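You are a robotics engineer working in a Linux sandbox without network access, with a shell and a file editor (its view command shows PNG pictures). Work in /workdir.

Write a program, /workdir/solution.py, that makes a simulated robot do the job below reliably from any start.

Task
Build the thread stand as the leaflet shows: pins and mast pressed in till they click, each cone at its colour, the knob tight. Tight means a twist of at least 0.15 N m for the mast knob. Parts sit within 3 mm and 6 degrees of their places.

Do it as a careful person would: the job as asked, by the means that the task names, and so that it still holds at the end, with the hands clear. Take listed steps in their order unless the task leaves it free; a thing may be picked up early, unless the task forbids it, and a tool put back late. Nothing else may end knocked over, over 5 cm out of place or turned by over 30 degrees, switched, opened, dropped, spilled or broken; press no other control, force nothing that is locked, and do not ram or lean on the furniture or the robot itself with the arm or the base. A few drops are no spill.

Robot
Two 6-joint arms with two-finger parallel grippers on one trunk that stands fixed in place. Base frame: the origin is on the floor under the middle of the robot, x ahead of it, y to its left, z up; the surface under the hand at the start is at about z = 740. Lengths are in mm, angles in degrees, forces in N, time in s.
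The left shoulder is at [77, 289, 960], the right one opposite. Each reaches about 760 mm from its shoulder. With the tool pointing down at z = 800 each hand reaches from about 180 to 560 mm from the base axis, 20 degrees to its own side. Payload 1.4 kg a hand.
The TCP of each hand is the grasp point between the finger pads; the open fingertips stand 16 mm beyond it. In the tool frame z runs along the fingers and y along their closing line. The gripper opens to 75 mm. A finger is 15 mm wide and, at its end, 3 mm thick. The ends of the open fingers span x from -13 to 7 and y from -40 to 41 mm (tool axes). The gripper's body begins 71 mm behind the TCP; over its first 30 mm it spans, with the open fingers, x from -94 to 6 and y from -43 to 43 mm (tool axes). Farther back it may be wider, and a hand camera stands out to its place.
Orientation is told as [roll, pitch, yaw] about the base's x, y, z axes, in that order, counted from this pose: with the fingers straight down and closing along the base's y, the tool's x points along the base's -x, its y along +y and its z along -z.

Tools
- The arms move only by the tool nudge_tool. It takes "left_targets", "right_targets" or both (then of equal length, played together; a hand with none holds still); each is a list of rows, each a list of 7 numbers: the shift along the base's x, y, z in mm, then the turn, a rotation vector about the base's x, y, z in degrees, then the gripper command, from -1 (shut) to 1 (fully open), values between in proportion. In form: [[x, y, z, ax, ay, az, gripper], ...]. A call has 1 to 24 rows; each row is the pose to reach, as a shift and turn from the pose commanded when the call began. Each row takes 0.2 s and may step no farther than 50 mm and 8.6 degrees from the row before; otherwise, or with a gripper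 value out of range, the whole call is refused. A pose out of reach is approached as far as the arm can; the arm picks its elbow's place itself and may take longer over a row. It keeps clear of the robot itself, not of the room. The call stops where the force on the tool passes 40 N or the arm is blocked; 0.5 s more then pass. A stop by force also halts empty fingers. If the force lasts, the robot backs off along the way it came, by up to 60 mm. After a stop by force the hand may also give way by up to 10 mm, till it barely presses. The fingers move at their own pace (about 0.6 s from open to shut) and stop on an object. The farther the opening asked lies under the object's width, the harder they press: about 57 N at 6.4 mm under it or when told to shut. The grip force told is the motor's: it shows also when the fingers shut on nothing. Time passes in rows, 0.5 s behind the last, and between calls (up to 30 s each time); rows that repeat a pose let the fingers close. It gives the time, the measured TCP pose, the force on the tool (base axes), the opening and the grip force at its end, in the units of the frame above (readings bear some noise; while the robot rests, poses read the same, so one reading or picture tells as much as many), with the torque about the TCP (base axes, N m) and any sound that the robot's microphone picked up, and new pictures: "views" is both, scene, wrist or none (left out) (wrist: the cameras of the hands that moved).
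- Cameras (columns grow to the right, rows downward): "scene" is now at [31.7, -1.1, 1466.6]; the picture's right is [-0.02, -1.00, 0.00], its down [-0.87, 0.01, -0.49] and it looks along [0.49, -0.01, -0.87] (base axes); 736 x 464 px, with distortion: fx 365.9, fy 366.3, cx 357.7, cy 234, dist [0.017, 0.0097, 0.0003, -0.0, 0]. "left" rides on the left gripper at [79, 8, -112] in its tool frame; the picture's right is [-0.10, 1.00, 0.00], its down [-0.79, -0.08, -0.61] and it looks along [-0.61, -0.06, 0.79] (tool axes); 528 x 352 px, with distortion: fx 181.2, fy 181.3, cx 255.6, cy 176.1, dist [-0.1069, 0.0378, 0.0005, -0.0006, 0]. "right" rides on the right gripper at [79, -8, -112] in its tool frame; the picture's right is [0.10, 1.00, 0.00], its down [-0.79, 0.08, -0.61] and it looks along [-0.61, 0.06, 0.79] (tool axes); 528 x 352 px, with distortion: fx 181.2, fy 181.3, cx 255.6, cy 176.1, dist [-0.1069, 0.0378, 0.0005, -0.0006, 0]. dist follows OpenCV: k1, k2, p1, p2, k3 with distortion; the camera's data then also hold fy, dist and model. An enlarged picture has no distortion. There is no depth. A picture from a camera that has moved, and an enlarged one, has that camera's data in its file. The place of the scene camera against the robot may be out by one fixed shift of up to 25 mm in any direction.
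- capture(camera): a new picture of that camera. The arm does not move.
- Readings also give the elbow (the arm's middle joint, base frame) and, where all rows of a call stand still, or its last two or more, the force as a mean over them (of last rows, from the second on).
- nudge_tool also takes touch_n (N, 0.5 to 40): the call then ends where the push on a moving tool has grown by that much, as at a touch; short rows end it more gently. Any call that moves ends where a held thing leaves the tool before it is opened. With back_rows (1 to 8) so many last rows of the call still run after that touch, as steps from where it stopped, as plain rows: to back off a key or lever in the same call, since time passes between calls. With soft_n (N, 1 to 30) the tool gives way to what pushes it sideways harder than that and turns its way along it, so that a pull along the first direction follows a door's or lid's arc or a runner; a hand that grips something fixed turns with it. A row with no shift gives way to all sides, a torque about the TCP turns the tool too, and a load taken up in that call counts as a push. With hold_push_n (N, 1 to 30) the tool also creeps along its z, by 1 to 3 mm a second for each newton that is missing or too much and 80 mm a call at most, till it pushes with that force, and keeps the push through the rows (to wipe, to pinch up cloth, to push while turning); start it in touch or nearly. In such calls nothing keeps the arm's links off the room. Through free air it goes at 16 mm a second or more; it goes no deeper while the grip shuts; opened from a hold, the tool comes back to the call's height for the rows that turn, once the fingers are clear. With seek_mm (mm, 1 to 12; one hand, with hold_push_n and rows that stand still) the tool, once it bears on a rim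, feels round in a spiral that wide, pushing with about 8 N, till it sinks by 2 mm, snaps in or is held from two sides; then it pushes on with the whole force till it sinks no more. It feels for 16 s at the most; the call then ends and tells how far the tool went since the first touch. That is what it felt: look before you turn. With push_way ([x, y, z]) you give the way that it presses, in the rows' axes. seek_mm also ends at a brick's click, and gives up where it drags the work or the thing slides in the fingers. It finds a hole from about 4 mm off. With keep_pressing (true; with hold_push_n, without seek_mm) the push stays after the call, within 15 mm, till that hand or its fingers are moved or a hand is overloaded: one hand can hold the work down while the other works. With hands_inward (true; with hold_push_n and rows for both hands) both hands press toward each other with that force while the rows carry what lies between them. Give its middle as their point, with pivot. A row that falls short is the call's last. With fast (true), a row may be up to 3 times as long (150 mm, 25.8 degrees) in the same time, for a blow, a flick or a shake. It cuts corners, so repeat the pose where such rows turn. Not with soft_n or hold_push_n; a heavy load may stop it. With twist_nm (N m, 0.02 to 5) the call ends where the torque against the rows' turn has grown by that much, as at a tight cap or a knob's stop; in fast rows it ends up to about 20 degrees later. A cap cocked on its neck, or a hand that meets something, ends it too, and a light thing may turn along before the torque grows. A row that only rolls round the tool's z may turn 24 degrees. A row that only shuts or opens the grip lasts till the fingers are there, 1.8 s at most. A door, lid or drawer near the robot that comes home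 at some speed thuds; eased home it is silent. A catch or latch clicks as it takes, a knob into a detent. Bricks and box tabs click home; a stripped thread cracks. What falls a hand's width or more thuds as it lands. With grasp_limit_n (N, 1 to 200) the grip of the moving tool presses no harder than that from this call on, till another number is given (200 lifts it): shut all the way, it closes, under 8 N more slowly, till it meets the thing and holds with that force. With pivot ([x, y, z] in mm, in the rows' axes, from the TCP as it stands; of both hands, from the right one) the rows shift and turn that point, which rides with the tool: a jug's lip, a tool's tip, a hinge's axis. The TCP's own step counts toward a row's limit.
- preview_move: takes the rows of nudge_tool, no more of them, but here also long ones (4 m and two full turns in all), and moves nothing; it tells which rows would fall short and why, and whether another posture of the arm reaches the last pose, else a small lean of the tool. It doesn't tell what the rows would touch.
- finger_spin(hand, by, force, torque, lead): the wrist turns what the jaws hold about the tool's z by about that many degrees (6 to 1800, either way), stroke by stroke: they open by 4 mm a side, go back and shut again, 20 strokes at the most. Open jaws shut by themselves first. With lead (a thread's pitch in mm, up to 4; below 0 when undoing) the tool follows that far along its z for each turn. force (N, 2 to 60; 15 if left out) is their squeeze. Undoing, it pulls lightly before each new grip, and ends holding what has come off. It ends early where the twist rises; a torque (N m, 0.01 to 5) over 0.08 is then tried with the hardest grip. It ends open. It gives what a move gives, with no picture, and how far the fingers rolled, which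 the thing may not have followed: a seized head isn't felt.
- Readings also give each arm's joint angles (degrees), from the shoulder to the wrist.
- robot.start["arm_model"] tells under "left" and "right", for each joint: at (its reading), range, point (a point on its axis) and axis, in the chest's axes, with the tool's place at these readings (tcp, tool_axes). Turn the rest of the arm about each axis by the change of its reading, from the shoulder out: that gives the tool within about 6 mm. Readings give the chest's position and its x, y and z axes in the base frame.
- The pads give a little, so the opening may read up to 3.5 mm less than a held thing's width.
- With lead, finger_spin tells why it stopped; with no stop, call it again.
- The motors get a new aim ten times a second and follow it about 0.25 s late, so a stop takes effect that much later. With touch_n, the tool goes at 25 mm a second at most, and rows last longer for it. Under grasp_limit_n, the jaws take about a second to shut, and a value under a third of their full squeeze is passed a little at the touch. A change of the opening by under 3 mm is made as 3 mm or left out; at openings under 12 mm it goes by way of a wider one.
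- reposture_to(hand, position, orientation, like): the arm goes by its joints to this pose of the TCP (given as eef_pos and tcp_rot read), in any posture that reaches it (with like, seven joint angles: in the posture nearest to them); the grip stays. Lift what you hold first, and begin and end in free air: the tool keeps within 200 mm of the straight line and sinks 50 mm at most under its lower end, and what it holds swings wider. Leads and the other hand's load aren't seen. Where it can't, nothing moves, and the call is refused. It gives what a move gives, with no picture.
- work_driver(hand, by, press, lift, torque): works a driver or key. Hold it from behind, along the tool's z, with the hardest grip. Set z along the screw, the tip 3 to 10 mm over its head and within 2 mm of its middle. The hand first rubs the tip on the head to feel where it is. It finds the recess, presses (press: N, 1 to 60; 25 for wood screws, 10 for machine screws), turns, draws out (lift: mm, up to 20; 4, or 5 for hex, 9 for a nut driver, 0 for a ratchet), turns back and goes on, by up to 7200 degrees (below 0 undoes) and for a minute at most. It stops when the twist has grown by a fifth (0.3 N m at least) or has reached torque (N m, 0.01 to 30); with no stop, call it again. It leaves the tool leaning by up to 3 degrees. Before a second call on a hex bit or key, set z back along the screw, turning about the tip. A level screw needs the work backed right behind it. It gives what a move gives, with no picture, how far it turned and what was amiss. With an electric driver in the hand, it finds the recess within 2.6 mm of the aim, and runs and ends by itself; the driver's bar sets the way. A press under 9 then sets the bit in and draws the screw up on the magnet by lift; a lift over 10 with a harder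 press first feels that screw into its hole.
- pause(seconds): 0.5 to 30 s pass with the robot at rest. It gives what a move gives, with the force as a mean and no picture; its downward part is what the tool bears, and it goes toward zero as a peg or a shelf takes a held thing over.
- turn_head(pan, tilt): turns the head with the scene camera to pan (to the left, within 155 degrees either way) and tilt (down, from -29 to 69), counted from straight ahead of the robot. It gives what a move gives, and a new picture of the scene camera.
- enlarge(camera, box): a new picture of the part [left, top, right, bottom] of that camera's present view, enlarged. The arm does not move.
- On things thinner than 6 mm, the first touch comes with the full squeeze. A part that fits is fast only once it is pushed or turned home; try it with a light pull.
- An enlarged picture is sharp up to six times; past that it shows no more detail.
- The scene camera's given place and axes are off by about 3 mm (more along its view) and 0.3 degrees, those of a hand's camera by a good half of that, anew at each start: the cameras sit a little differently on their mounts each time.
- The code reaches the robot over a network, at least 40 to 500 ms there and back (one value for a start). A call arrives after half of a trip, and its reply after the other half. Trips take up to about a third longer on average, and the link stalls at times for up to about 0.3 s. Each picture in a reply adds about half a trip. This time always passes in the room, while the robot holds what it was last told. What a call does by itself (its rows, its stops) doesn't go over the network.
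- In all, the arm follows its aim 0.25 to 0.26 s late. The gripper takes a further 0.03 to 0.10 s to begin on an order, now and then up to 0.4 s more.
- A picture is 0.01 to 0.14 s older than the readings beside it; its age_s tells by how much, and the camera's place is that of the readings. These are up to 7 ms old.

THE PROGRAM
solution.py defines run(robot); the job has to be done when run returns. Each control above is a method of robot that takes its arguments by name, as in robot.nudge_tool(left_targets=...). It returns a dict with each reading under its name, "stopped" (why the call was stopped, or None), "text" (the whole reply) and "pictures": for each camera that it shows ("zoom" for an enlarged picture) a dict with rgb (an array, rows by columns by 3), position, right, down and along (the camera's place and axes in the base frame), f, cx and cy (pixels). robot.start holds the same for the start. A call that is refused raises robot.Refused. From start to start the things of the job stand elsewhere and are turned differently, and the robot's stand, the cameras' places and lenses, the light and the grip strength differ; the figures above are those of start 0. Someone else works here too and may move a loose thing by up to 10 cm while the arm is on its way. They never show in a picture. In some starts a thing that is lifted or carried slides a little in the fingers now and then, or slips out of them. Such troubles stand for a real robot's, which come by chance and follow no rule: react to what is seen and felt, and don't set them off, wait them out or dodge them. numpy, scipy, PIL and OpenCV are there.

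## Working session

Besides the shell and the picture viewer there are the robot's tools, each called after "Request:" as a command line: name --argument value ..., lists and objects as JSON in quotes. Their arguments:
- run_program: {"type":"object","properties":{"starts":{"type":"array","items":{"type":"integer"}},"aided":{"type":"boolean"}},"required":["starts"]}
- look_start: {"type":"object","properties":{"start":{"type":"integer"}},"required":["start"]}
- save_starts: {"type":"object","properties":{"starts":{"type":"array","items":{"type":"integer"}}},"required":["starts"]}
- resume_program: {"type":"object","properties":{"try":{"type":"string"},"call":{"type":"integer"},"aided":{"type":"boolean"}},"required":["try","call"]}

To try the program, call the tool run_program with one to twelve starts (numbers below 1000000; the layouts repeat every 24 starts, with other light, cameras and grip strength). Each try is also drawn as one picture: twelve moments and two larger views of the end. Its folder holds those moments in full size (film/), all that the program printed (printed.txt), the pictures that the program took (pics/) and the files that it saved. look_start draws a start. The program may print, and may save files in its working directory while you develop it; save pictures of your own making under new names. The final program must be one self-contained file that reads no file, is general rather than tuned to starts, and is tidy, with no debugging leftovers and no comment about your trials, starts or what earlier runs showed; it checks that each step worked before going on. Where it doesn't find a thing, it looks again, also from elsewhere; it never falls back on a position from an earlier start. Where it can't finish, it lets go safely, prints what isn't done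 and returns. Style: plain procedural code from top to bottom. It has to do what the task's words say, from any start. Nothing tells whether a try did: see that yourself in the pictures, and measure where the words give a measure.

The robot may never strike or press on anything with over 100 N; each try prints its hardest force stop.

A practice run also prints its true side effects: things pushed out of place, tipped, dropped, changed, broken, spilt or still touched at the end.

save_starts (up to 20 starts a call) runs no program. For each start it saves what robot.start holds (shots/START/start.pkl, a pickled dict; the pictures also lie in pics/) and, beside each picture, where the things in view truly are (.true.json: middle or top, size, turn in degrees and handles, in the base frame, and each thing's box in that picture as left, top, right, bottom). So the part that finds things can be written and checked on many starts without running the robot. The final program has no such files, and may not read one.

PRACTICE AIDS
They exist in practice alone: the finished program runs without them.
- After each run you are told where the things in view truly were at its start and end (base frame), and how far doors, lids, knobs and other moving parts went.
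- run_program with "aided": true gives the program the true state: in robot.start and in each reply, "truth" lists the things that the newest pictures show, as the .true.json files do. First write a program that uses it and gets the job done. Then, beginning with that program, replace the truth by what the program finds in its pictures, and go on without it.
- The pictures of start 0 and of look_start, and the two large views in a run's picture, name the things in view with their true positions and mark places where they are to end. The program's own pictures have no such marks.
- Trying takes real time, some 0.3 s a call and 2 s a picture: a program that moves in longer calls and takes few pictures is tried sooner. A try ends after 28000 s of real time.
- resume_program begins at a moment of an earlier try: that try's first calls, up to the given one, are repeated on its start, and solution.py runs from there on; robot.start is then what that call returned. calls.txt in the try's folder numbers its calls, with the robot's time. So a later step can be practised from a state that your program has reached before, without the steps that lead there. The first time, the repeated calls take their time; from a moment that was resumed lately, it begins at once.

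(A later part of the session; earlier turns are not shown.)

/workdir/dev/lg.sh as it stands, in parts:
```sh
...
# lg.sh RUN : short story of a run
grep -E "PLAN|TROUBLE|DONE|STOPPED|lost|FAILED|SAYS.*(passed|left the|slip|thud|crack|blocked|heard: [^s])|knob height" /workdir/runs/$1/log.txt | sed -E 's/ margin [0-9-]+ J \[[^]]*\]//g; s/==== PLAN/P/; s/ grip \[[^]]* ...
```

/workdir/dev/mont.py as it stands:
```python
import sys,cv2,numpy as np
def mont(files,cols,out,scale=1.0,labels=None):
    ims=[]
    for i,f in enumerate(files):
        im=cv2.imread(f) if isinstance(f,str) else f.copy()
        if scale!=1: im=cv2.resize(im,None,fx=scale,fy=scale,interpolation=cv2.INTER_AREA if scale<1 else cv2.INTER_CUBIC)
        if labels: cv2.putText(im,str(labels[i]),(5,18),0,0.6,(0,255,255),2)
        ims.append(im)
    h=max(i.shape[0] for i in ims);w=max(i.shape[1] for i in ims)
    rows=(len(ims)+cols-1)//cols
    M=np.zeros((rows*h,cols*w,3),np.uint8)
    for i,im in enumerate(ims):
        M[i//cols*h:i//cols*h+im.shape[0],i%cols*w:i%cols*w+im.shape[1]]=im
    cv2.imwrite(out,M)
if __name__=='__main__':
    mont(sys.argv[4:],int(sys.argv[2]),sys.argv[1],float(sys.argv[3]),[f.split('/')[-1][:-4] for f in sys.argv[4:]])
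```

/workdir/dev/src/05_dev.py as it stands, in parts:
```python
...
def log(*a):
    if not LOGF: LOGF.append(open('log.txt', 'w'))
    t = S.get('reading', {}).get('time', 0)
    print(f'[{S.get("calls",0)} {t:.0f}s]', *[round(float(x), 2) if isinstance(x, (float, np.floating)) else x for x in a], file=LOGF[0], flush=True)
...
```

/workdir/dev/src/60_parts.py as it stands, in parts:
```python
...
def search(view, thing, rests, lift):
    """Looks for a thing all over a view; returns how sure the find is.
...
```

Request:
run_program --starts '[1,4,5,7,8,10,13,14,15]'

```text
start 1: the program ran to its end; ended at 789 s after 382 calls; force stops 0; side effects: none; picture: runs/028_start1/film.png
truly, at the start (base frame, mm): felt disc middle [380.0, 235.0, 761.0], turned -90.0 degrees; cone holder middle [288.0, -245.0, 766.0], turned 75.0 degrees; yellow overlock cone middle [487.0, 266.0, 793.0], turned 87.0 degrees; felt disc middle [380.0, 150.0, 761.0], turned -90.0 degrees; cone holder middle [364.0, -226.0, 766.0], turned 79.0 degrees; green overlock cone middle [683.0, 235.0, 758.0], turned -101.0 degrees; felt disc middle [295.0, 235.0, 761.0], turned -90.0 degrees; cone holder middle [402.0, -452.0, 766.0], turned -120.0 degrees; red overlock cone middle [480.0, 186.0, 793.0], turned -76.0 degrees; felt disc middle [295.0, 150.0, 761.0], turned -90.0 degrees; cone holder middle [531.0, -511.0, 751.0], turned 33.0 degrees; blue overlock cone middle [550.0, 150.0, 793.0], turned -90.0 degrees; thread guide bar middle [320.0, -80.0, 763.0], turned -90.0 degrees; spool pin middle [545.0, -303.0, 792.0], turned -90.0 degrees; spool pin middle [545.0, -348.0, 792.0], turned -90.0 degrees; spool pin middle [545.0, -393.0, 792.0], turned -90.0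 degrees
truly, at the end (base frame, mm): felt disc middle [380.0, 235.0, 761.0], turned -90.0 degrees; cone holder middle [288.0, -245.0, 766.0], turned 75.0 degrees; yellow overlock cone middle [487.0, 266.0, 793.0], turned 87.0 degrees; felt disc middle [380.0, 150.0, 761.0], turned -90.0 degrees; cone holder middle [364.0, -226.0, 766.0], turned 79.0 degrees; green overlock cone middle [683.0, 235.0, 758.0], turned -101.0 degrees; felt disc middle [295.0, 235.0, 761.0], turned -90.0 degrees; cone holder middle [402.0, -452.0, 766.0], turned -120.0 degrees; red overlock cone middle [480.0, 186.0, 793.0], turned -76.0 degrees; felt disc middle [295.0, 150.0, 761.0], turned -90.0 degrees; cone holder middle [531.0, -511.0, 751.0], turned 32.0 degrees; blue overlock cone middle [550.0, 150.0, 793.0], turned -90.0 degrees; thread guide bar middle [320.0, -80.0, 763.0], turned -90.0 degrees; spool pin middle [626.0, -125.0, 744.0], turned -173.0 degrees; spool pin middle [490.0, -142.0, 798.0], turned 118.0 degrees; spool pin middle [490.0, 32.0, 798.0], turned -34.0 degrees
pin a pin is out of reach
mast ok

start 4: the program ran to its end; ended at 772 s after 359 calls; force stops 0; side effects: none; picture: runs/028_start4/film.png
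truly, at the start (base frame, mm): felt disc middle [430.0, 285.0, 761.0], turned -90.0 degrees; cone holder middle [283.0, -449.0, 751.0], turned 164.0 degrees; yellow overlock cone middle [530.0, 321.0, 793.0], turned -180.0 degrees; felt disc middle [430.0, 200.0, 761.0], turned -90.0 degrees; cone holder middle [309.0, -122.0, 766.0], turned -63.0 degrees; green overlock cone middle [595.0, 311.0, 793.0], turned -102.0 degrees; felt disc middle [345.0, 285.0, 761.0], turned -90.0 degrees; cone holder middle [348.0, -240.0, 766.0], turned -120.0 degrees; red overlock cone middle [521.0, 168.0, 793.0], turned 81.0 degrees; felt disc middle [345.0, 200.0, 761.0], turned -90.0 degrees; cone holder middle [409.0, -385.0, 766.0], turned -139.0 degrees; blue overlock cone middle [721.0, 234.0, 758.0], turned 100.0 degrees; thread guide bar middle [370.0, -30.0, 763.0], turned -90.0 degrees; spool pin middle [595.0, -253.0, 792.0], turned -90.0 degrees; spool pin middle [595.0, -298.0, 792.0], turned -90.0 degrees; spool pin middle [595.0, -343.0, 792.0], turned -90.0 degrees
truly, at the end (base frame, mm): felt disc middle [430.0, 285.0, 761.0], turned -90.0 degrees; cone holder middle [283.0, -449.0, 751.0], turned 164.0 degrees; yellow overlock cone middle [530.0, 321.0, 793.0], turned -180.0 degrees; felt disc middle [430.0, 200.0, 761.0], turned -90.0 degrees; cone holder middle [309.0, -122.0, 766.0], turned -63.0 degrees; green overlock cone middle [595.0, 311.0, 793.0], turned -102.0 degrees; felt disc middle [345.0, 285.0, 761.0], turned -90.0 degrees; cone holder middle [348.0, -240.0, 766.0], turned -120.0 degrees; red overlock cone middle [521.0, 168.0, 793.0], turned 81.0 degrees; felt disc middle [345.0, 200.0, 761.0], turned -90.0 degrees; cone holder middle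 [409.0, -385.0, 766.0], turned -139.0 degrees; blue overlock cone middle [721.0, 234.0, 758.0], turned 100.0 degrees; thread guide bar middle [370.0, -30.0, 763.0], turned -90.0 degrees; spool pin middle [599.0, -222.0, 792.0], turned -86.0 degrees; spool pin middle [540.0, -92.0, 799.0], turned 1.0 degrees; spool pin middle [538.0, 82.0, 799.0], turned -34.0 degrees
pin a pin is out of reach
mast a mast is out of reach

start 5: the program ran to its end; ended at 481 s after 299 calls; force stops 0; side effects: none; picture: runs/028_start5/film.png
truly, at the start (base frame, mm): felt disc middle [430.0, 335.0, 761.0], turned -90.0 degrees; cone holder middle [446.0, -124.0, 766.0], turned -104.0 degrees; yellow overlock cone middle [515.0, 335.0, 793.0], turned -90.0 degrees; felt disc middle [430.0, 250.0, 761.0], turned -90.0 degrees; cone holder middle [486.0, -318.0, 766.0], turned -41.0 degrees; green overlock cone middle [691.0, 303.0, 782.0], turned 107.0 degrees; felt disc middle [345.0, 335.0, 761.0], turned -90.0 degrees; cone holder middle [455.0, 50.0, 766.0], turned 136.0 degrees; red overlock cone middle [528.0, 225.0, 793.0], turned 76.0 degrees; felt disc middle [345.0, 250.0, 761.0], turned -90.0 degrees; cone holder middle [310.0, -332.0, 766.0], turned -157.0 degrees; blue overlock cone middle [612.0, 236.0, 793.0], turned 136.0 degrees; thread guide bar middle [370.0, 20.0, 763.0], turned -90.0 degrees; spool pin middle [595.0, -203.0, 792.0], turned -90.0 degrees; spool pin middle [595.0, -248.0, 792.0], turned -90.0 degrees; spool pin middle [595.0, -293.0, 792.0], turned -90.0 degrees
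truly, at the end (base frame, mm): felt disc middle [430.0, 335.0, 761.0], turned -90.0 degrees; cone holder middle [446.0, -124.0, 766.0], turned -104.0 degrees; yellow overlock cone middle [515.0, 335.0, 793.0], turned -90.0 degrees; felt disc middle [430.0, 250.0, 761.0], turned -90.0 degrees; cone holder middle [486.0, -318.0, 766.0], turned -41.0 degrees; green overlock cone middle [691.0, 303.0, 782.0], turned 107.0 degrees; felt disc middle [345.0, 335.0, 761.0], turned -90.0 degrees; cone holder middle [455.0, 50.0, 766.0], turned 136.0 degrees; red overlock cone middle [528.0, 225.0, 793.0], turned 76.0 degrees; felt disc middle [345.0, 250.0, 761.0], turned -90.0 degrees; cone holder middle [310.0, -332.0, 766.0], turned -157.0 degrees; blue overlock cone middle [612.0, 236.0, 793.0], turned 136.0 degrees; thread guide bar middle [370.0, 20.0, 763.0], turned -90.0 degrees; spool pin middle [540.0, 132.0, 798.0], turned -62.0 degrees; spool pin middle [566.0, 39.0, 773.0], turned -91.0 degrees; spool pin middle [540.0, -42.0, 798.0], turned -44.0 degrees
pin a pin is out of reach
mast ok

start 7: the program ran to its end; ended at 951 s after 584 calls; force stops 0; side effects: none; picture: runs/028_start7/film.png
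truly, at the start (base frame, mm): felt disc middle [480.0, 285.0, 761.0], turned -90.0 degrees; cone holder middle [566.0, -452.0, 751.0], turned 159.0 degrees; yellow overlock cone middle [576.0, 307.0, 793.0], turned 28.0 degrees; felt disc middle [480.0, 200.0, 761.0], turned -90.0 degrees; cone holder middle [359.0, -183.0, 766.0], turned 118.0 degrees; green overlock cone middle [674.0, 306.0, 793.0], turned 58.0 degrees; felt disc middle [395.0, 285.0, 761.0], turned -90.0 degrees; cone holder middle [465.0, -5.0, 766.0], turned -71.0 degrees; red overlock cone middle [556.0, 219.0, 793.0], turned -91.0 degrees; felt disc middle [395.0, 200.0, 761.0], turned -90.0 degrees; cone holder middle [327.0, -251.0, 755.0], turned 26.0 degrees; blue overlock cone middle [666.0, 203.0, 793.0], turned 10.0 degrees; thread guide bar middle [420.0, -30.0, 763.0], turned -90.0 degrees; spool pin middle [645.0, -253.0, 792.0], turned -90.0 degrees; spool pin middle [645.0, -298.0, 792.0], turned -90.0 degrees; spool pin middle [645.0, -343.0, 792.0], turned -90.0 degrees
truly, at the end (base frame, mm): felt disc middle [480.0, 285.0, 761.0], turned -90.0 degrees; cone holder middle [566.0, -452.0, 751.0], turned 159.0 degrees; yellow overlock cone middle [636.0, 261.0, 793.0], turned 28.0 degrees; felt disc middle [480.0, 200.0, 761.0], turned -90.0 degrees; cone holder middle [359.0, -183.0, 766.0], turned 118.0 degrees; green overlock cone middle [674.0, 306.0, 793.0], turned 58.0 degrees; felt disc middle [395.0, 285.0, 761.0], turned -90.0 degrees; cone holder middle [465.0, -5.0, 766.0], turned -71.0 degrees; red overlock cone middle [556.0, 219.0, 793.0], turned -91.0 degrees; felt disc middle [395.0, 200.0, 761.0], turned -90.0 degrees; cone holder middle [327.0, -251.0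, 755.0], turned 26.0 degrees; blue overlock cone middle [666.0, 203.0, 793.0], turned 10.0 degrees; thread guide bar middle [420.0, -30.0, 763.0], turned -90.0 degrees; spool pin middle [590.0, 12.0, 799.0], turned 16.0 degrees; spool pin middle [590.0, 82.0, 799.0], turned -46.0 degrees; spool pin middle [590.0, -162.0, 798.0], turned -136.0 degrees
pin ok
mast a mast is out of reach

start 8: the program ran to its end; ended at 557 s after 309 calls; force stops 0; side effects: none; picture: runs/028_start8/film.png
truly, at the start (base frame, mm): felt disc middle [430.0, 235.0, 761.0], turned -90.0 degrees; cone holder middle [441.0, -107.0, 766.0], turned -94.0 degrees; yellow overlock cone middle [515.0, 235.0, 793.0], turned -90.0 degrees; felt disc middle [430.0, 150.0, 761.0], turned -90.0 degrees; cone holder middle [305.0, -122.0, 766.0], turned -55.0 degrees; green overlock cone middle [600.0, 235.0, 793.0], turned -90.0 degrees; felt disc middle [345.0, 235.0, 761.0], turned -90.0 degrees; cone holder middle [269.0, -377.0, 751.0], turned -88.0 degrees; red overlock cone middle [515.0, 150.0, 793.0], turned -90.0 degrees; felt disc middle [345.0, 150.0, 761.0], turned -90.0 degrees; cone holder middle [364.0, -283.0, 766.0], turned -30.0 degrees; blue overlock cone middle [615.0, 157.0, 793.0], turned 20.0 degrees; thread guide bar middle [370.0, -80.0, 763.0], turned -90.0 degrees; spool pin middle [595.0, -303.0, 792.0], turned -90.0 degrees; spool pin middle [595.0, -348.0, 792.0], turned -90.0 degrees; spool pin middle [595.0, -393.0, 792.0], turned -90.0 degrees
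truly, at the end (base frame, mm): felt disc middle [430.0, 235.0, 761.0], turned -90.0 degrees; cone holder middle [441.0, -107.0, 766.0], turned -94.0 degrees; yellow overlock cone middle [515.0, 235.0, 793.0], turned -90.0 degrees; felt disc middle [430.0, 150.0, 761.0], turned -90.0 degrees; cone holder middle [305.0, -122.0, 766.0], turned -55.0 degrees; green overlock cone middle [600.0, 235.0, 793.0], turned -90.0 degrees; felt disc middle [345.0, 235.0, 761.0], turned -90.0 degrees; cone holder middle [269.0, -377.0, 751.0], turned -88.0 degrees; red overlock cone middle [515.0, 150.0, 793.0], turned -90.0 degrees; felt disc middle [345.0, 150.0, 761.0], turned -90.0 degrees; cone holder middle [364.0, -283.0, 766.0], turned -30.0 degrees; blue overlock cone middle [615.0, 157.0, 793.0], turned 20.0 degrees; thread guide bar middle [370.0, -80.0, 763.0], turned -90.0 degrees; spool pin middle [668.0, -194.0, 744.0], turned -179.0 degrees; spool pin middle [629.0, -51.0, 755.0], turned -90.0 degrees; spool pin middle [540.0, 32.0, 799.0], turned -45.0 degrees
pin a pin is out of reach
mast ok

start 10: the program ran to its end; ended at 685 s after 283 calls; force stops 0; side effects: none; picture: runs/028_start10/film.png
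truly, at the start (base frame, mm): felt disc middle [380.0, 435.0, 761.0], turned -90.0 degrees; cone holder middle [599.0, -279.0, 755.0], turned -76.0 degrees; yellow overlock cone middle [465.0, 435.0, 793.0], turned -90.0 degrees; felt disc middle [380.0, 350.0, 761.0], turned -90.0 degrees; cone holder middle [338.0, -114.0, 766.0], turned -132.0 degrees; green overlock cone middle [533.0, 451.0, 793.0], turned 5.0 degrees; felt disc middle [295.0, 435.0, 761.0], turned -90.0 degrees; cone holder middle [354.0, 215.0, 766.0], turned 90.0 degrees; red overlock cone middle [465.0, 350.0, 793.0], turned -90.0 degrees; felt disc middle [295.0, 350.0, 761.0], turned -90.0 degrees; cone holder middle [415.0, -166.0, 766.0], turned 1.0 degrees; blue overlock cone middle [535.0, 313.0, 793.0], turned 106.0 degrees; thread guide bar middle [320.0, 120.0, 763.0], turned -90.0 degrees; spool pin middle [545.0, -102.0, 792.0], turned -90.0 degrees; spool pin middle [545.0, -147.0, 792.0], turned -90.0 degrees; spool pin middle [545.0, -192.0, 792.0], turned -90.0 degrees
truly, at the end (base frame, mm): felt disc middle [380.0, 435.0, 761.0], turned -90.0 degrees; cone holder middle [599.0, -279.0, 755.0], turned -76.0 degrees; yellow overlock cone middle [465.0, 435.0, 793.0], turned -90.0 degrees; felt disc middle [380.0, 350.0, 761.0], turned -90.0 degrees; cone holder middle [338.0, -114.0, 766.0], turned -132.0 degrees; green overlock cone middle [533.0, 451.0, 793.0], turned 5.0 degrees; felt disc middle [295.0, 435.0, 761.0], turned -90.0 degrees; cone holder middle [354.0, 215.0, 766.0], turned 90.0 degrees; red overlock cone middle [465.0, 350.0, 793.0], turned -90.0 degrees; felt disc middle [295.0, 350.0, 761.0], turned -90.0 degrees; cone holder middle [415.0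, -166.0, 766.0], turned 1.0 degrees; blue overlock cone middle [535.0, 313.0, 793.0], turned 106.0 degrees; thread guide bar middle [320.0, 120.0, 763.0], turned -90.0 degrees; spool pin middle [541.0, -28.0, 755.0], turned -161.0 degrees; spool pin middle [562.0, 91.0, 792.0], turned -72.0 degrees; spool pin middle [489.0, 161.0, 799.0], turned -60.0 degrees
pin a pin is out of reach
mast a mast is out of reach

start 13: the program ran to its end; ended at 917 s after 334 calls; force stops 0; side effects: none; picture: runs/028_start13/film.png
truly, at the start (base frame, mm): felt disc middle [330.0, 385.0, 761.0], turned -90.0 degrees; cone holder middle [375.0, -168.0, 766.0], turned -86.0 degrees; yellow overlock cone middle [425.0, 403.0, 793.0], turned 90.0 degrees; felt disc middle [330.0, 300.0, 761.0], turned -90.0 degrees; cone holder middle [298.0, -116.0, 766.0], turned -33.0 degrees; green overlock cone middle [541.0, 420.0, 793.0], turned -57.0 degrees; felt disc middle [245.0, 385.0, 761.0], turned -90.0 degrees; cone holder middle [334.0, -267.0, 766.0], turned 99.0 degrees; red overlock cone middle [415.0, 300.0, 793.0], turned -90.0 degrees; felt disc middle [245.0, 300.0, 761.0], turned -90.0 degrees; cone holder middle [387.0, -229.0, 766.0], turned 3.0 degrees; blue overlock cone middle [512.0, 278.0, 793.0], turned -163.0 degrees; thread guide bar middle [270.0, 70.0, 763.0], turned -90.0 degrees; spool pin middle [495.0, -152.0, 792.0], turned -90.0 degrees; spool pin middle [495.0, -197.0, 792.0], turned -90.0 degrees; spool pin middle [495.0, -242.0, 792.0], turned -90.0 degrees
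truly, at the end (base frame, mm): felt disc middle [330.0, 385.0, 761.0], turned -90.0 degrees; cone holder middle [375.0, -168.0, 766.0], turned -86.0 degrees; yellow overlock cone middle [425.0, 403.0, 793.0], turned 90.0 degrees; felt disc middle [330.0, 300.0, 761.0], turned -90.0 degrees; cone holder middle [298.0, -116.0, 766.0], turned -33.0 degrees; green overlock cone middle [541.0, 420.0, 793.0], turned -57.0 degrees; felt disc middle [245.0, 385.0, 761.0], turned -90.0 degrees; cone holder middle [334.0, -267.0, 766.0], turned 99.0 degrees; red overlock cone middle [415.0, 300.0, 793.0], turned -90.0 degrees; felt disc middle [245.0, 300.0, 761.0], turned -90.0 degrees; cone holder middle [387.0, -229.0, 766.0], turned 3.0 degrees; blue overlock cone middle [461.0, 268.0, 793.0], turned -162.0 degrees; thread guide bar middle [270.0, 70.0, 763.0], turned -90.0 degrees; spool pin middle [520.0, -25.0, 792.0], turned -79.0 degrees; spool pin middle [440.0, 112.0, 798.0], turned -45.0 degrees; spool pin middle [440.0, 182.0, 798.0], turned -30.0 degrees
pin a pin is out of reach
mast a mast is not to be found

start 14: the program ran to its end; ended at 680 s after 333 calls; force stops 0; side effects: none; picture: runs/028_start14/film.png
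truly, at the start (base frame, mm): felt disc middle [380.0, 435.0, 761.0], turned -90.0 degrees; cone holder middle [448.0, -301.0, 751.0], turned -2.0 degrees; yellow overlock cone middle [465.0, 435.0, 793.0], turned -90.0 degrees; felt disc middle [380.0, 350.0, 761.0], turned -90.0 degrees; cone holder middle [379.0, -262.0, 766.0], turned 108.0 degrees; green overlock cone middle [552.0, 418.0, 793.0], turned 3.0 degrees; felt disc middle [295.0, 435.0, 761.0], turned -90.0 degrees; cone holder middle [229.0, 180.0, 755.0], turned -134.0 degrees; red overlock cone middle [485.0, 312.0, 793.0], turned -76.0 degrees; felt disc middle [295.0, 350.0, 761.0], turned -90.0 degrees; cone holder middle [333.0, -143.0, 766.0], turned -121.0 degrees; blue overlock cone middle [626.0, 366.0, 782.0], turned 13.0 degrees; thread guide bar middle [320.0, 120.0, 763.0], turned -90.0 degrees; spool pin middle [545.0, -103.0, 792.0], turned -90.0 degrees; spool pin middle [545.0, -148.0, 792.0], turned -90.0 degrees; spool pin middle [545.0, -193.0, 792.0], turned -90.0 degrees
truly, at the end (base frame, mm): felt disc middle [380.0, 435.0, 761.0], turned -90.0 degrees; cone holder middle [448.0, -301.0, 751.0], turned -2.0 degrees; yellow overlock cone middle [465.0, 435.0, 793.0], turned -90.0 degrees; felt disc middle [380.0, 350.0, 761.0], turned -90.0 degrees; cone holder middle [379.0, -262.0, 766.0], turned 108.0 degrees; green overlock cone middle [552.0, 418.0, 793.0], turned 3.0 degrees; felt disc middle [295.0, 435.0, 761.0], turned -90.0 degrees; cone holder middle [229.0, 180.0, 755.0], turned -134.0 degrees; red overlock cone middle [485.0, 312.0, 793.0], turned -76.0 degrees; felt disc middle [295.0, 350.0, 761.0], turned -90.0 degrees; cone holder middle [333.0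, -143.0, 766.0], turned -121.0 degrees; blue overlock cone middle [626.0, 366.0, 782.0], turned 13.0 degrees; thread guide bar middle [320.0, 120.0, 763.0], turned -90.0 degrees; spool pin middle [570.0, -53.0, 755.0], turned 10.0 degrees; spool pin middle [524.0, 182.0, 810.0], turned -52.0 degrees; spool pin middle [490.0, 162.0, 799.0], turned -56.0 degrees
pin a pin is out of reach
mast ok

start 15: the program ran to its end; ended at 653 s after 364 calls; force stops 0; side effects: none; picture: runs/028_start15/film.png
truly, at the start (base frame, mm): felt disc middle [380.0, 235.0, 761.0], turned -90.0 degrees; cone holder middle [335.0, -484.0, 755.0], turned 130.0 degrees; yellow overlock cone middle [465.0, 235.0, 793.0], turned -90.0 degrees; felt disc middle [380.0, 150.0, 761.0], turned -90.0 degrees; cone holder middle [316.0, -324.0, 766.0], turned 106.0 degrees; green overlock cone middle [668.0, 235.0, 758.0], turned 89.0 degrees; felt disc middle [295.0, 235.0, 761.0], turned -90.0 degrees; cone holder middle [572.0, -505.0, 751.0], turned -1.0 degrees; red overlock cone middle [465.0, 150.0, 793.0], turned -90.0 degrees; felt disc middle [295.0, 150.0, 761.0], turned -90.0 degrees; cone holder middle [385.0, -460.0, 766.0], turned 47.0 degrees; blue overlock cone middle [551.0, 126.0, 793.0], turned 149.0 degrees; thread guide bar middle [320.0, -80.0, 763.0], turned -90.0 degrees; spool pin middle [545.0, -303.0, 792.0], turned -90.0 degrees; spool pin middle [545.0, -348.0, 792.0], turned -90.0 degrees; spool pin middle [545.0, -393.0, 792.0], turned -90.0 degrees
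truly, at the end (base frame, mm): felt disc middle [380.0, 235.0, 761.0], turned -90.0 degrees; cone holder middle [335.0, -484.0, 755.0], turned 130.0 degrees; yellow overlock cone middle [465.0, 235.0, 793.0], turned -90.0 degrees; felt disc middle [380.0, 150.0, 761.0], turned -90.0 degrees; cone holder middle [316.0, -324.0, 766.0], turned 106.0 degrees; green overlock cone middle [668.0, 235.0, 758.0], turned 89.0 degrees; felt disc middle [295.0, 235.0, 761.0], turned -90.0 degrees; cone holder middle [572.0, -505.0, 751.0], turned -1.0 degrees; red overlock cone middle [465.0, 150.0, 793.0], turned -90.0 degrees; felt disc middle [295.0, 150.0, 761.0], turned -90.0 degrees; cone holder middle [385.0, -460.0, 766.0], turned 47.0 degrees; blue overlock cone middle [551.0, 126.0, 793.0], turned 149.0 degrees; thread guide bar middle [320.0, -80.0, 763.0], turned -90.0 degrees; spool pin middle [548.0, -117.0, 792.0], turned -65.0 degrees; spool pin middle [490.0, -142.0, 798.0], turned 171.0 degrees; spool pin middle [490.0, 32.0, 798.0], turned -32.0 degrees
pin a pin is out of reach
mast ok
```

```bash
cd /workdir/runs; for s in 1 4 5 8; do echo "=== $s"; grep -E "TEST DROP|PLAN|TROUBLE|HUNT|STOPPED|DONE|found (pin|mast|mirror)|inspect" 028_start$s/log.txt | awk '!/^\[[0-9]{1,2} /' | sed -E 's/ grip \[.*//; s/==== //' | cut -c1-130 | awk '/STOPPED/{print; exit} {print}' | grep -v "found .* 0.0$" | head -42; done
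```

```text
=== 1
[121 209s] say inspect pin 0.97 0.94 [ 0.1  0.2  0.   0.5 -0.  -0. ] True
[121 209s] say DONE pin [0.1 0.2 0. ]
[121 209s] PLAN pin right 6.67 from [  55. -347.  -18.] up to [ -0.  52. -12.] last
[154 256s] say inspect pin 1.09 0.89 [0.4 0.1 0.5 0.2 0.6 0. ] True
[154 256s] found mirror 1.14 [130.   5. -25.] [ 0.1 -1.  -0. ]
[155 256s] say inspect mirror 0.97 0.73 [-1.6  0.5 -0.  -0.  -0.  -0.1] False
[155 256s] found mirror 1.19 [138. -75. -25.] [-0.1  1.  -0. ]
[155 256s] say DONE pin [0.4 0.1 0.5]
[155 256s] say HUNT mirror
[158 275s] found mirror 0.59 [-248. -213.  -25.] [-0.  1. -0.]
[159 275s] found mirror 0.64 [-248. -201.  -25.] [-0.  1. -0.]
[161 283s] say HUNT mirror
[164 290s] found mirror 1.02 [129.   4. -25.] [ 0.1 -1.  -0. ]
[165 290s] found mirror 1.24 [142. -75. -25.] [-0.1  1.   0. ]
[167 302s] say HUNT mirror
[170 308s] found mirror 0.57 [-248. -251.  -25.] [-0. -1. -0.]
[175 321s] found mirror 1.1 [ 2. 87.  4.] [-0.6  0.8 -0. ]
[176 321s] found mirror 1.02 [ 2. 87.  4.] [-0.6  0.8  0. ]
[178 332s] PLAN mirror right 50.24 from [ 2. 87.  4.] LYING to [-123. -196.  -14.] VIA
[206 384s] say inspect mirror 0.6 0.48 [-1.6 -0.3 -0.  -0.  -0.  -0.4] False
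[206 384s] found mirror 0.86 [-125. -195.  -14.] [ 0.9 -0.5  0. ]
[206 384s] PLAN mirror right 29.0 from [-125. -195.  -14.] LYING to [  0. -52.  -8.] VIA
[233 434s] say inspect pin 1.0 0.8 [ 0.3  0.1  0.3 -1.   0.5 -0. ] False
[233 434s] PLAN pin left 7.95 from [  0. -52.  -8.] up to [  0. -52. -12.] last
[264 484s] say inspect pin 1.08 0.94 [ 0.2  0.   0.2  0.7  0.1 -0. ] True
[264 484s] say DONE pin [0.2 0.  0.2]
[264 484s] say HUNT mirror
[267 490s] found mirror 1.04 [139. -76. -25.] [-0.1  1.   0. ]
[268 490s] found mirror 1.23 [142. -75. -25.] [-0.1  1.   0. ]
[270 504s] STOPPED a pin is out of reach
=== 4
[135 186s] say inspect pin 0.94 0.86 [ 0.2  0.3  0.3 -0.   0.3 -0. ] True
[135 186s] found mirror 1.16 [-0. 89.  4.] [-0.6  0.8 -0. ]
[136 186s] say inspect mirror 0.67 0.43 [ 0.3  0.  -0.   0.   0.  -0.4] False
[136 186s] found mirror 0.88 [-8. 92.  4.] [-0.5  0.9 -0. ]
[136 186s] say DONE pin [0.2 0.3 0.3]
[136 186s] PLAN mirror left 49.41 from [-8. 92.  4.] LYING to [-112.   80.  -14.] VIA
[142 204s] say TROUBLE the hand met something on its way down to the pin
[147 212s] say inspect mirror 0.53 0.39 [-0.1 -1.   0.  -0.   0.1 -0.4] False
[147 212s] found mirror 0.87 [-46. 163.   4.] [ 0.5 -0.9 -0. ]
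[147 212s] PLAN pin right 6.93 from [  52. -347.  -17.] up to [  0.  52. -12.] last
[180 257s] say inspect pin 1.04 0.94 [-0.1  0.1 -0.   0.2  0.1 -0. ] True
[180 257s] say DONE pin [-0.1  0.1 -0. ]
[180 257s] say HUNT mirror
[183 268s] found mirror 1.22 [-1. 88.  4.] [-0.5  0.9  0. ]
[184 268s] found mirror 1.06 [-1. 89.  4.] [-0.5  0.9 -0. ]
[186 280s] PLAN mirror left 58.06 from [-1. 89.  4.] LYING to [-112.   80.  -14.] VIA
[193 294s] say TROUBLE the hand met something on its way down to the pin
[198 302s] say inspect mirror 1.11 0.99 [ 0.   0.6  0.  -0.  -0.  -0.4] False
[198 302s] found mirror 1.24 [-0. 89.  4.] [-0.5  0.9 -0. ]
[198 302s] PLAN mirror left 62.74 from [-0. 89.  4.] LYING to [-112.   80.  -14.] VIA
[225 345s] say inspect mirror 0.77 0.56 [-2.2  1.1 -0.   0.  -0.  -1.5] False
[225 345s] found mirror 0.97 [-114.   80.  -14.] [0. 1. 0.]
[225 345s] PLAN mirror left 27.86 from [-114.   80.  -14.] LYING to [  -1. -122.   -8.] VIA
[252 390s] say inspect pin 0.99 0.82 [0.4 0.  0.5 0.5 0.2 0. ] False
[252 390s] PLAN pin right 7.59 from [  -0. -122.   -8.] up to [ -0. -52. -12.] last
[300 442s] say inspect pin 1.14 0.96 [0.2 0.2 0.3 0.3 0.4 0. ] True
[300 442s] say DONE pin [0.2 0.2 0.3]
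[300 442s] say HUNT mirror
[303 450s] found mirror 0.65 [ 140. -107.  -25.] [-0.  1.  0.]
[307 458s] found mirror 0.72 [  61. -183.  -25.] [ 1. -0. -0.]
[308 458s] found mirror 0.69 [  60. -183.  -25.] [ 1.  0. -0.]
[310 471s] say HUNT mirror
[313 477s] found mirror 0.72 [  42. -235.  -14.] [-0. -1.  0.]
[314 477s] found mirror 0.89 [  42. -199.  -14.] [-0. -1.  0.]
[316 488s] STOPPED a pin is out of reach
=== 5
[103 165s] say inspect pin 1.03 0.96 [0.1 0.1 0.  0.9 0.4 0. ] True
[103 165s] say DONE pin [0.1 0.1 0. ]
[103 165s] PLAN pin right 7.38 from [  54. -348.  -18.] up to [  0.  52. -12.] last
[137 212s] say inspect pin 1.1 0.97 [-0.1 -0.  -0.2  0.7  0.   0. ] True
[137 212s] say DONE pin [-0.1 -0.  -0.2]
[137 212s] PLAN pin right 8.09 from [  55. -304.  -18.] up to [ -0. -52. -12.] last
[171 256s] say inspect pin 1.07 0.85 [ 0.2 -0.   0.2  0.3  0.3 -0. ] True
[171 256s] say DONE pin [ 0.2 -0.   0.2]
[171 256s] say HUNT mirror
[175 263s] found mirror 1.17 [67. 29.  4.] [-1.  0. -0.]
[176 263s] found mirror 1.2 [67. 29.  4.] [-1.  0. -0.]
[179 278s] say HUNT mirror
[183 286s] found mirror 1.06 [67. 29.  4.] [-1.  0. -0.]
[184 286s] found mirror 1.18 [67. 29.  4.] [-1.  0. -0.]
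[187 301s] STOPPED a pin is out of reach
=== 8
[115 187s] say inspect pin 1.0 0.97 [ 0.2 -0.   0.1  0.1  0.1 -0. ] True
[115 187s] say DONE pin [ 0.2 -0.   0.1]
[115 187s] PLAN pin right 6.73 from [  55. -348.  -18.] up to [  0.  52. -12.] last
[180 263s] say inspect pin 1.09 0.94 [ 0.3  0.   0.3 -0.   0.3 -0. ] True
[180 263s] found mirror 0.98 [126. -64. -25.] [ 0. -1.  0.]
[181 263s] say inspect mirror 0.76 0.7 [-1.1  0.2 -0.  -0.  -0.  -1. ] False
[181 263s] found mirror 0.97 [ 126. -146.  -25.] [-0.  1. -0.]
[181 263s] say DONE pin [0.3 0.  0.3]
[181 263s] say HUNT mirror
[184 278s] found mirror 1.01 [ 126. -146.  -25.] [-0.  1. -0.]
[185 278s] found mirror 0.86 [124. -68. -25.] [ 0. -1.  0.]
[187 291s] say HUNT mirror
[191 298s] found mirror 0.98 [131.  39. -14.] [-1. -0.  0.]
[192 298s] found mirror 0.99 [131.  40. -14.] [-1. -0.  0.]
[195 314s] say HUNT mirror
[198 320s] found mirror 0.98 [ 126. -147.  -25.] [-0.  1. -0.]
[199 320s] found mirror 0.9 [ 129. -145.  -25.] [-0.1  1.   0. ]
[201 333s] say HUNT mirror
[205 341s] found mirror 1.02 [127.  39. -14.] [-1. -0. -0.]
[206 341s] found mirror 1.04 [126.  39. -14.] [-1. -0. -0.]
[209 356s] STOPPED a pin is out of reach
```

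```bash
cd /workdir/runs; F=""; for s in 1 4 5 8 10 13 14 15 7; do n=$(grep -m1 STOPPED 028_start$s/log.txt | sed -E 's/^\[([0-9]+) .*/\1/'); f=$(ls 028_start$s/*_survey.jpg | awk -F/ -v n=$n 'substr($2,1,4)+0<=n' | tail -1); cp $f /tmp/s$s.jpg; F="$F /tmp/s$s.jpg"; done; python3 ../dev/mont.py /tmp/a.png 3 0.9 $F
```

```text
(no output)
```

View /tmp/a.png

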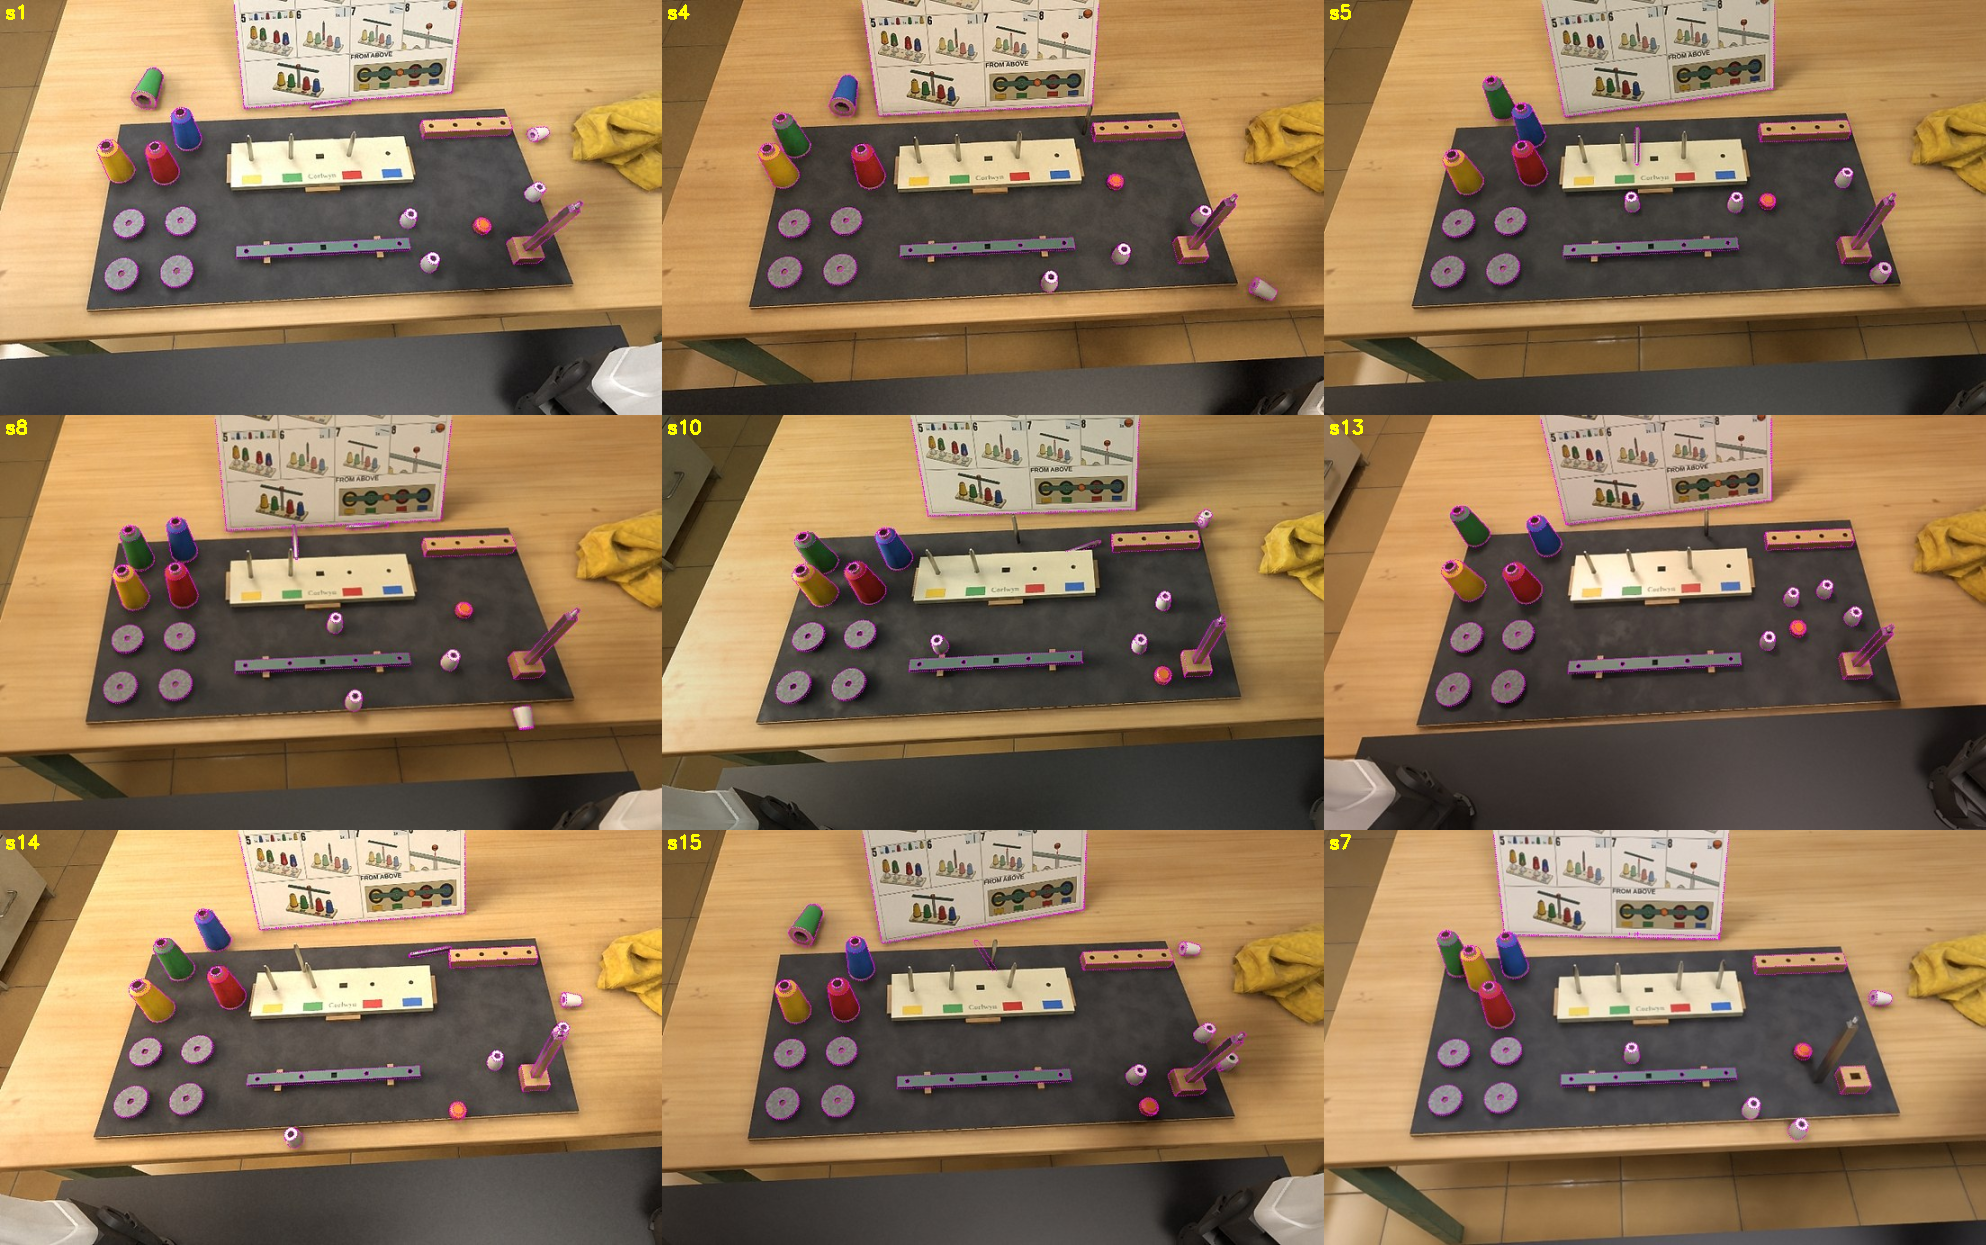

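```bash
cd /workdir/runs; python3 - <<'E'
import glob,re,collections
n=collections.Counter(); 
for f in sorted(glob.glob('0*_start*/log.txt')):
    if f[:3] in('027','028'): continue
    last=None; k=0
    for l in open(f):
        m=re.search(r'PLAN (\w+) (\w+)',l)
        if m: last=m[1]; k+=1; n[last if last not in('red','green','blue','yellow') else 'cone']+=1; pl=l
        if 'SAYS' in l and 'left the tool' in l: print(f[:12],l.split(']')[0]+']',last,'move',k,re.search(r'row \d+',l)[0], re.search(r'from \[.*?\]',pl)[0])
print(n)
E
```

```text
020_start37/ [531 762s] red move 14 row 2 from [-24. 241. -18.]
020_start37/ [805 1258s] knob move 21 row 6 from [-120. -228.  -18.]
020_start4/l [896 1323s] knob move 21 row 13 from [ -58. -217.  -18.]
020_start4/l [959 1425s] knob move 21 row 11 from [ -58. -217.  -18.]
020_start7/l [1039 1548s] knob move 23 row 11 from [-135. -243.  -18.]
020_start8/l [439 644s] holder move 14 row 7 from [-165.  213.   -5.]
020_start8/l [832 1227s] green move 22 row 7 from [ 61. 325. -18.]
021_start31/ [200 322s] disc move 5 row 6 from [-194.  241.  -10.]
023_start45/ [486 737s] green move 16 row 6 from [136. 329. -29.]
023_start45/ [501 766s] yellow move 17 row 9 from [-27. 347. -18.]
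023_start56/ [542 755s] yellow move 18 row 5 from [-22. 326. -18.]
024_start26/ [626 1016s] knob move 19 row 1 from [-131. -155.  -18.]
024_start47/ [559 924s] blue move 17 row 6 from [ 60. 241. -18.]
024_start47/ [762 1255s] knob move 23 row 20 from [-262. -122.  -29.]
026_start49/ [538 922s] holder move 15 row 11 from [-211. -193.   -5.]
026_start49/ [824 1467s] bar move 25 row 5 from [-170.   10.  -10.]
026_start57/ [256 386s] disc move 7 row 5 from [-110.  326.  -10.]
026_start57/ [613 955s] mast move 19 row 11 from [-190. -310.  -18.]
026_start66/ [480 771s] red move 15 row 3 from [  0. 254. -18.]
Counter({'holder': 208, 'cone': 158, 'disc': 157, 'pin': 155, 'mast': 49, 'knob': 38, 'bar': 31})
```

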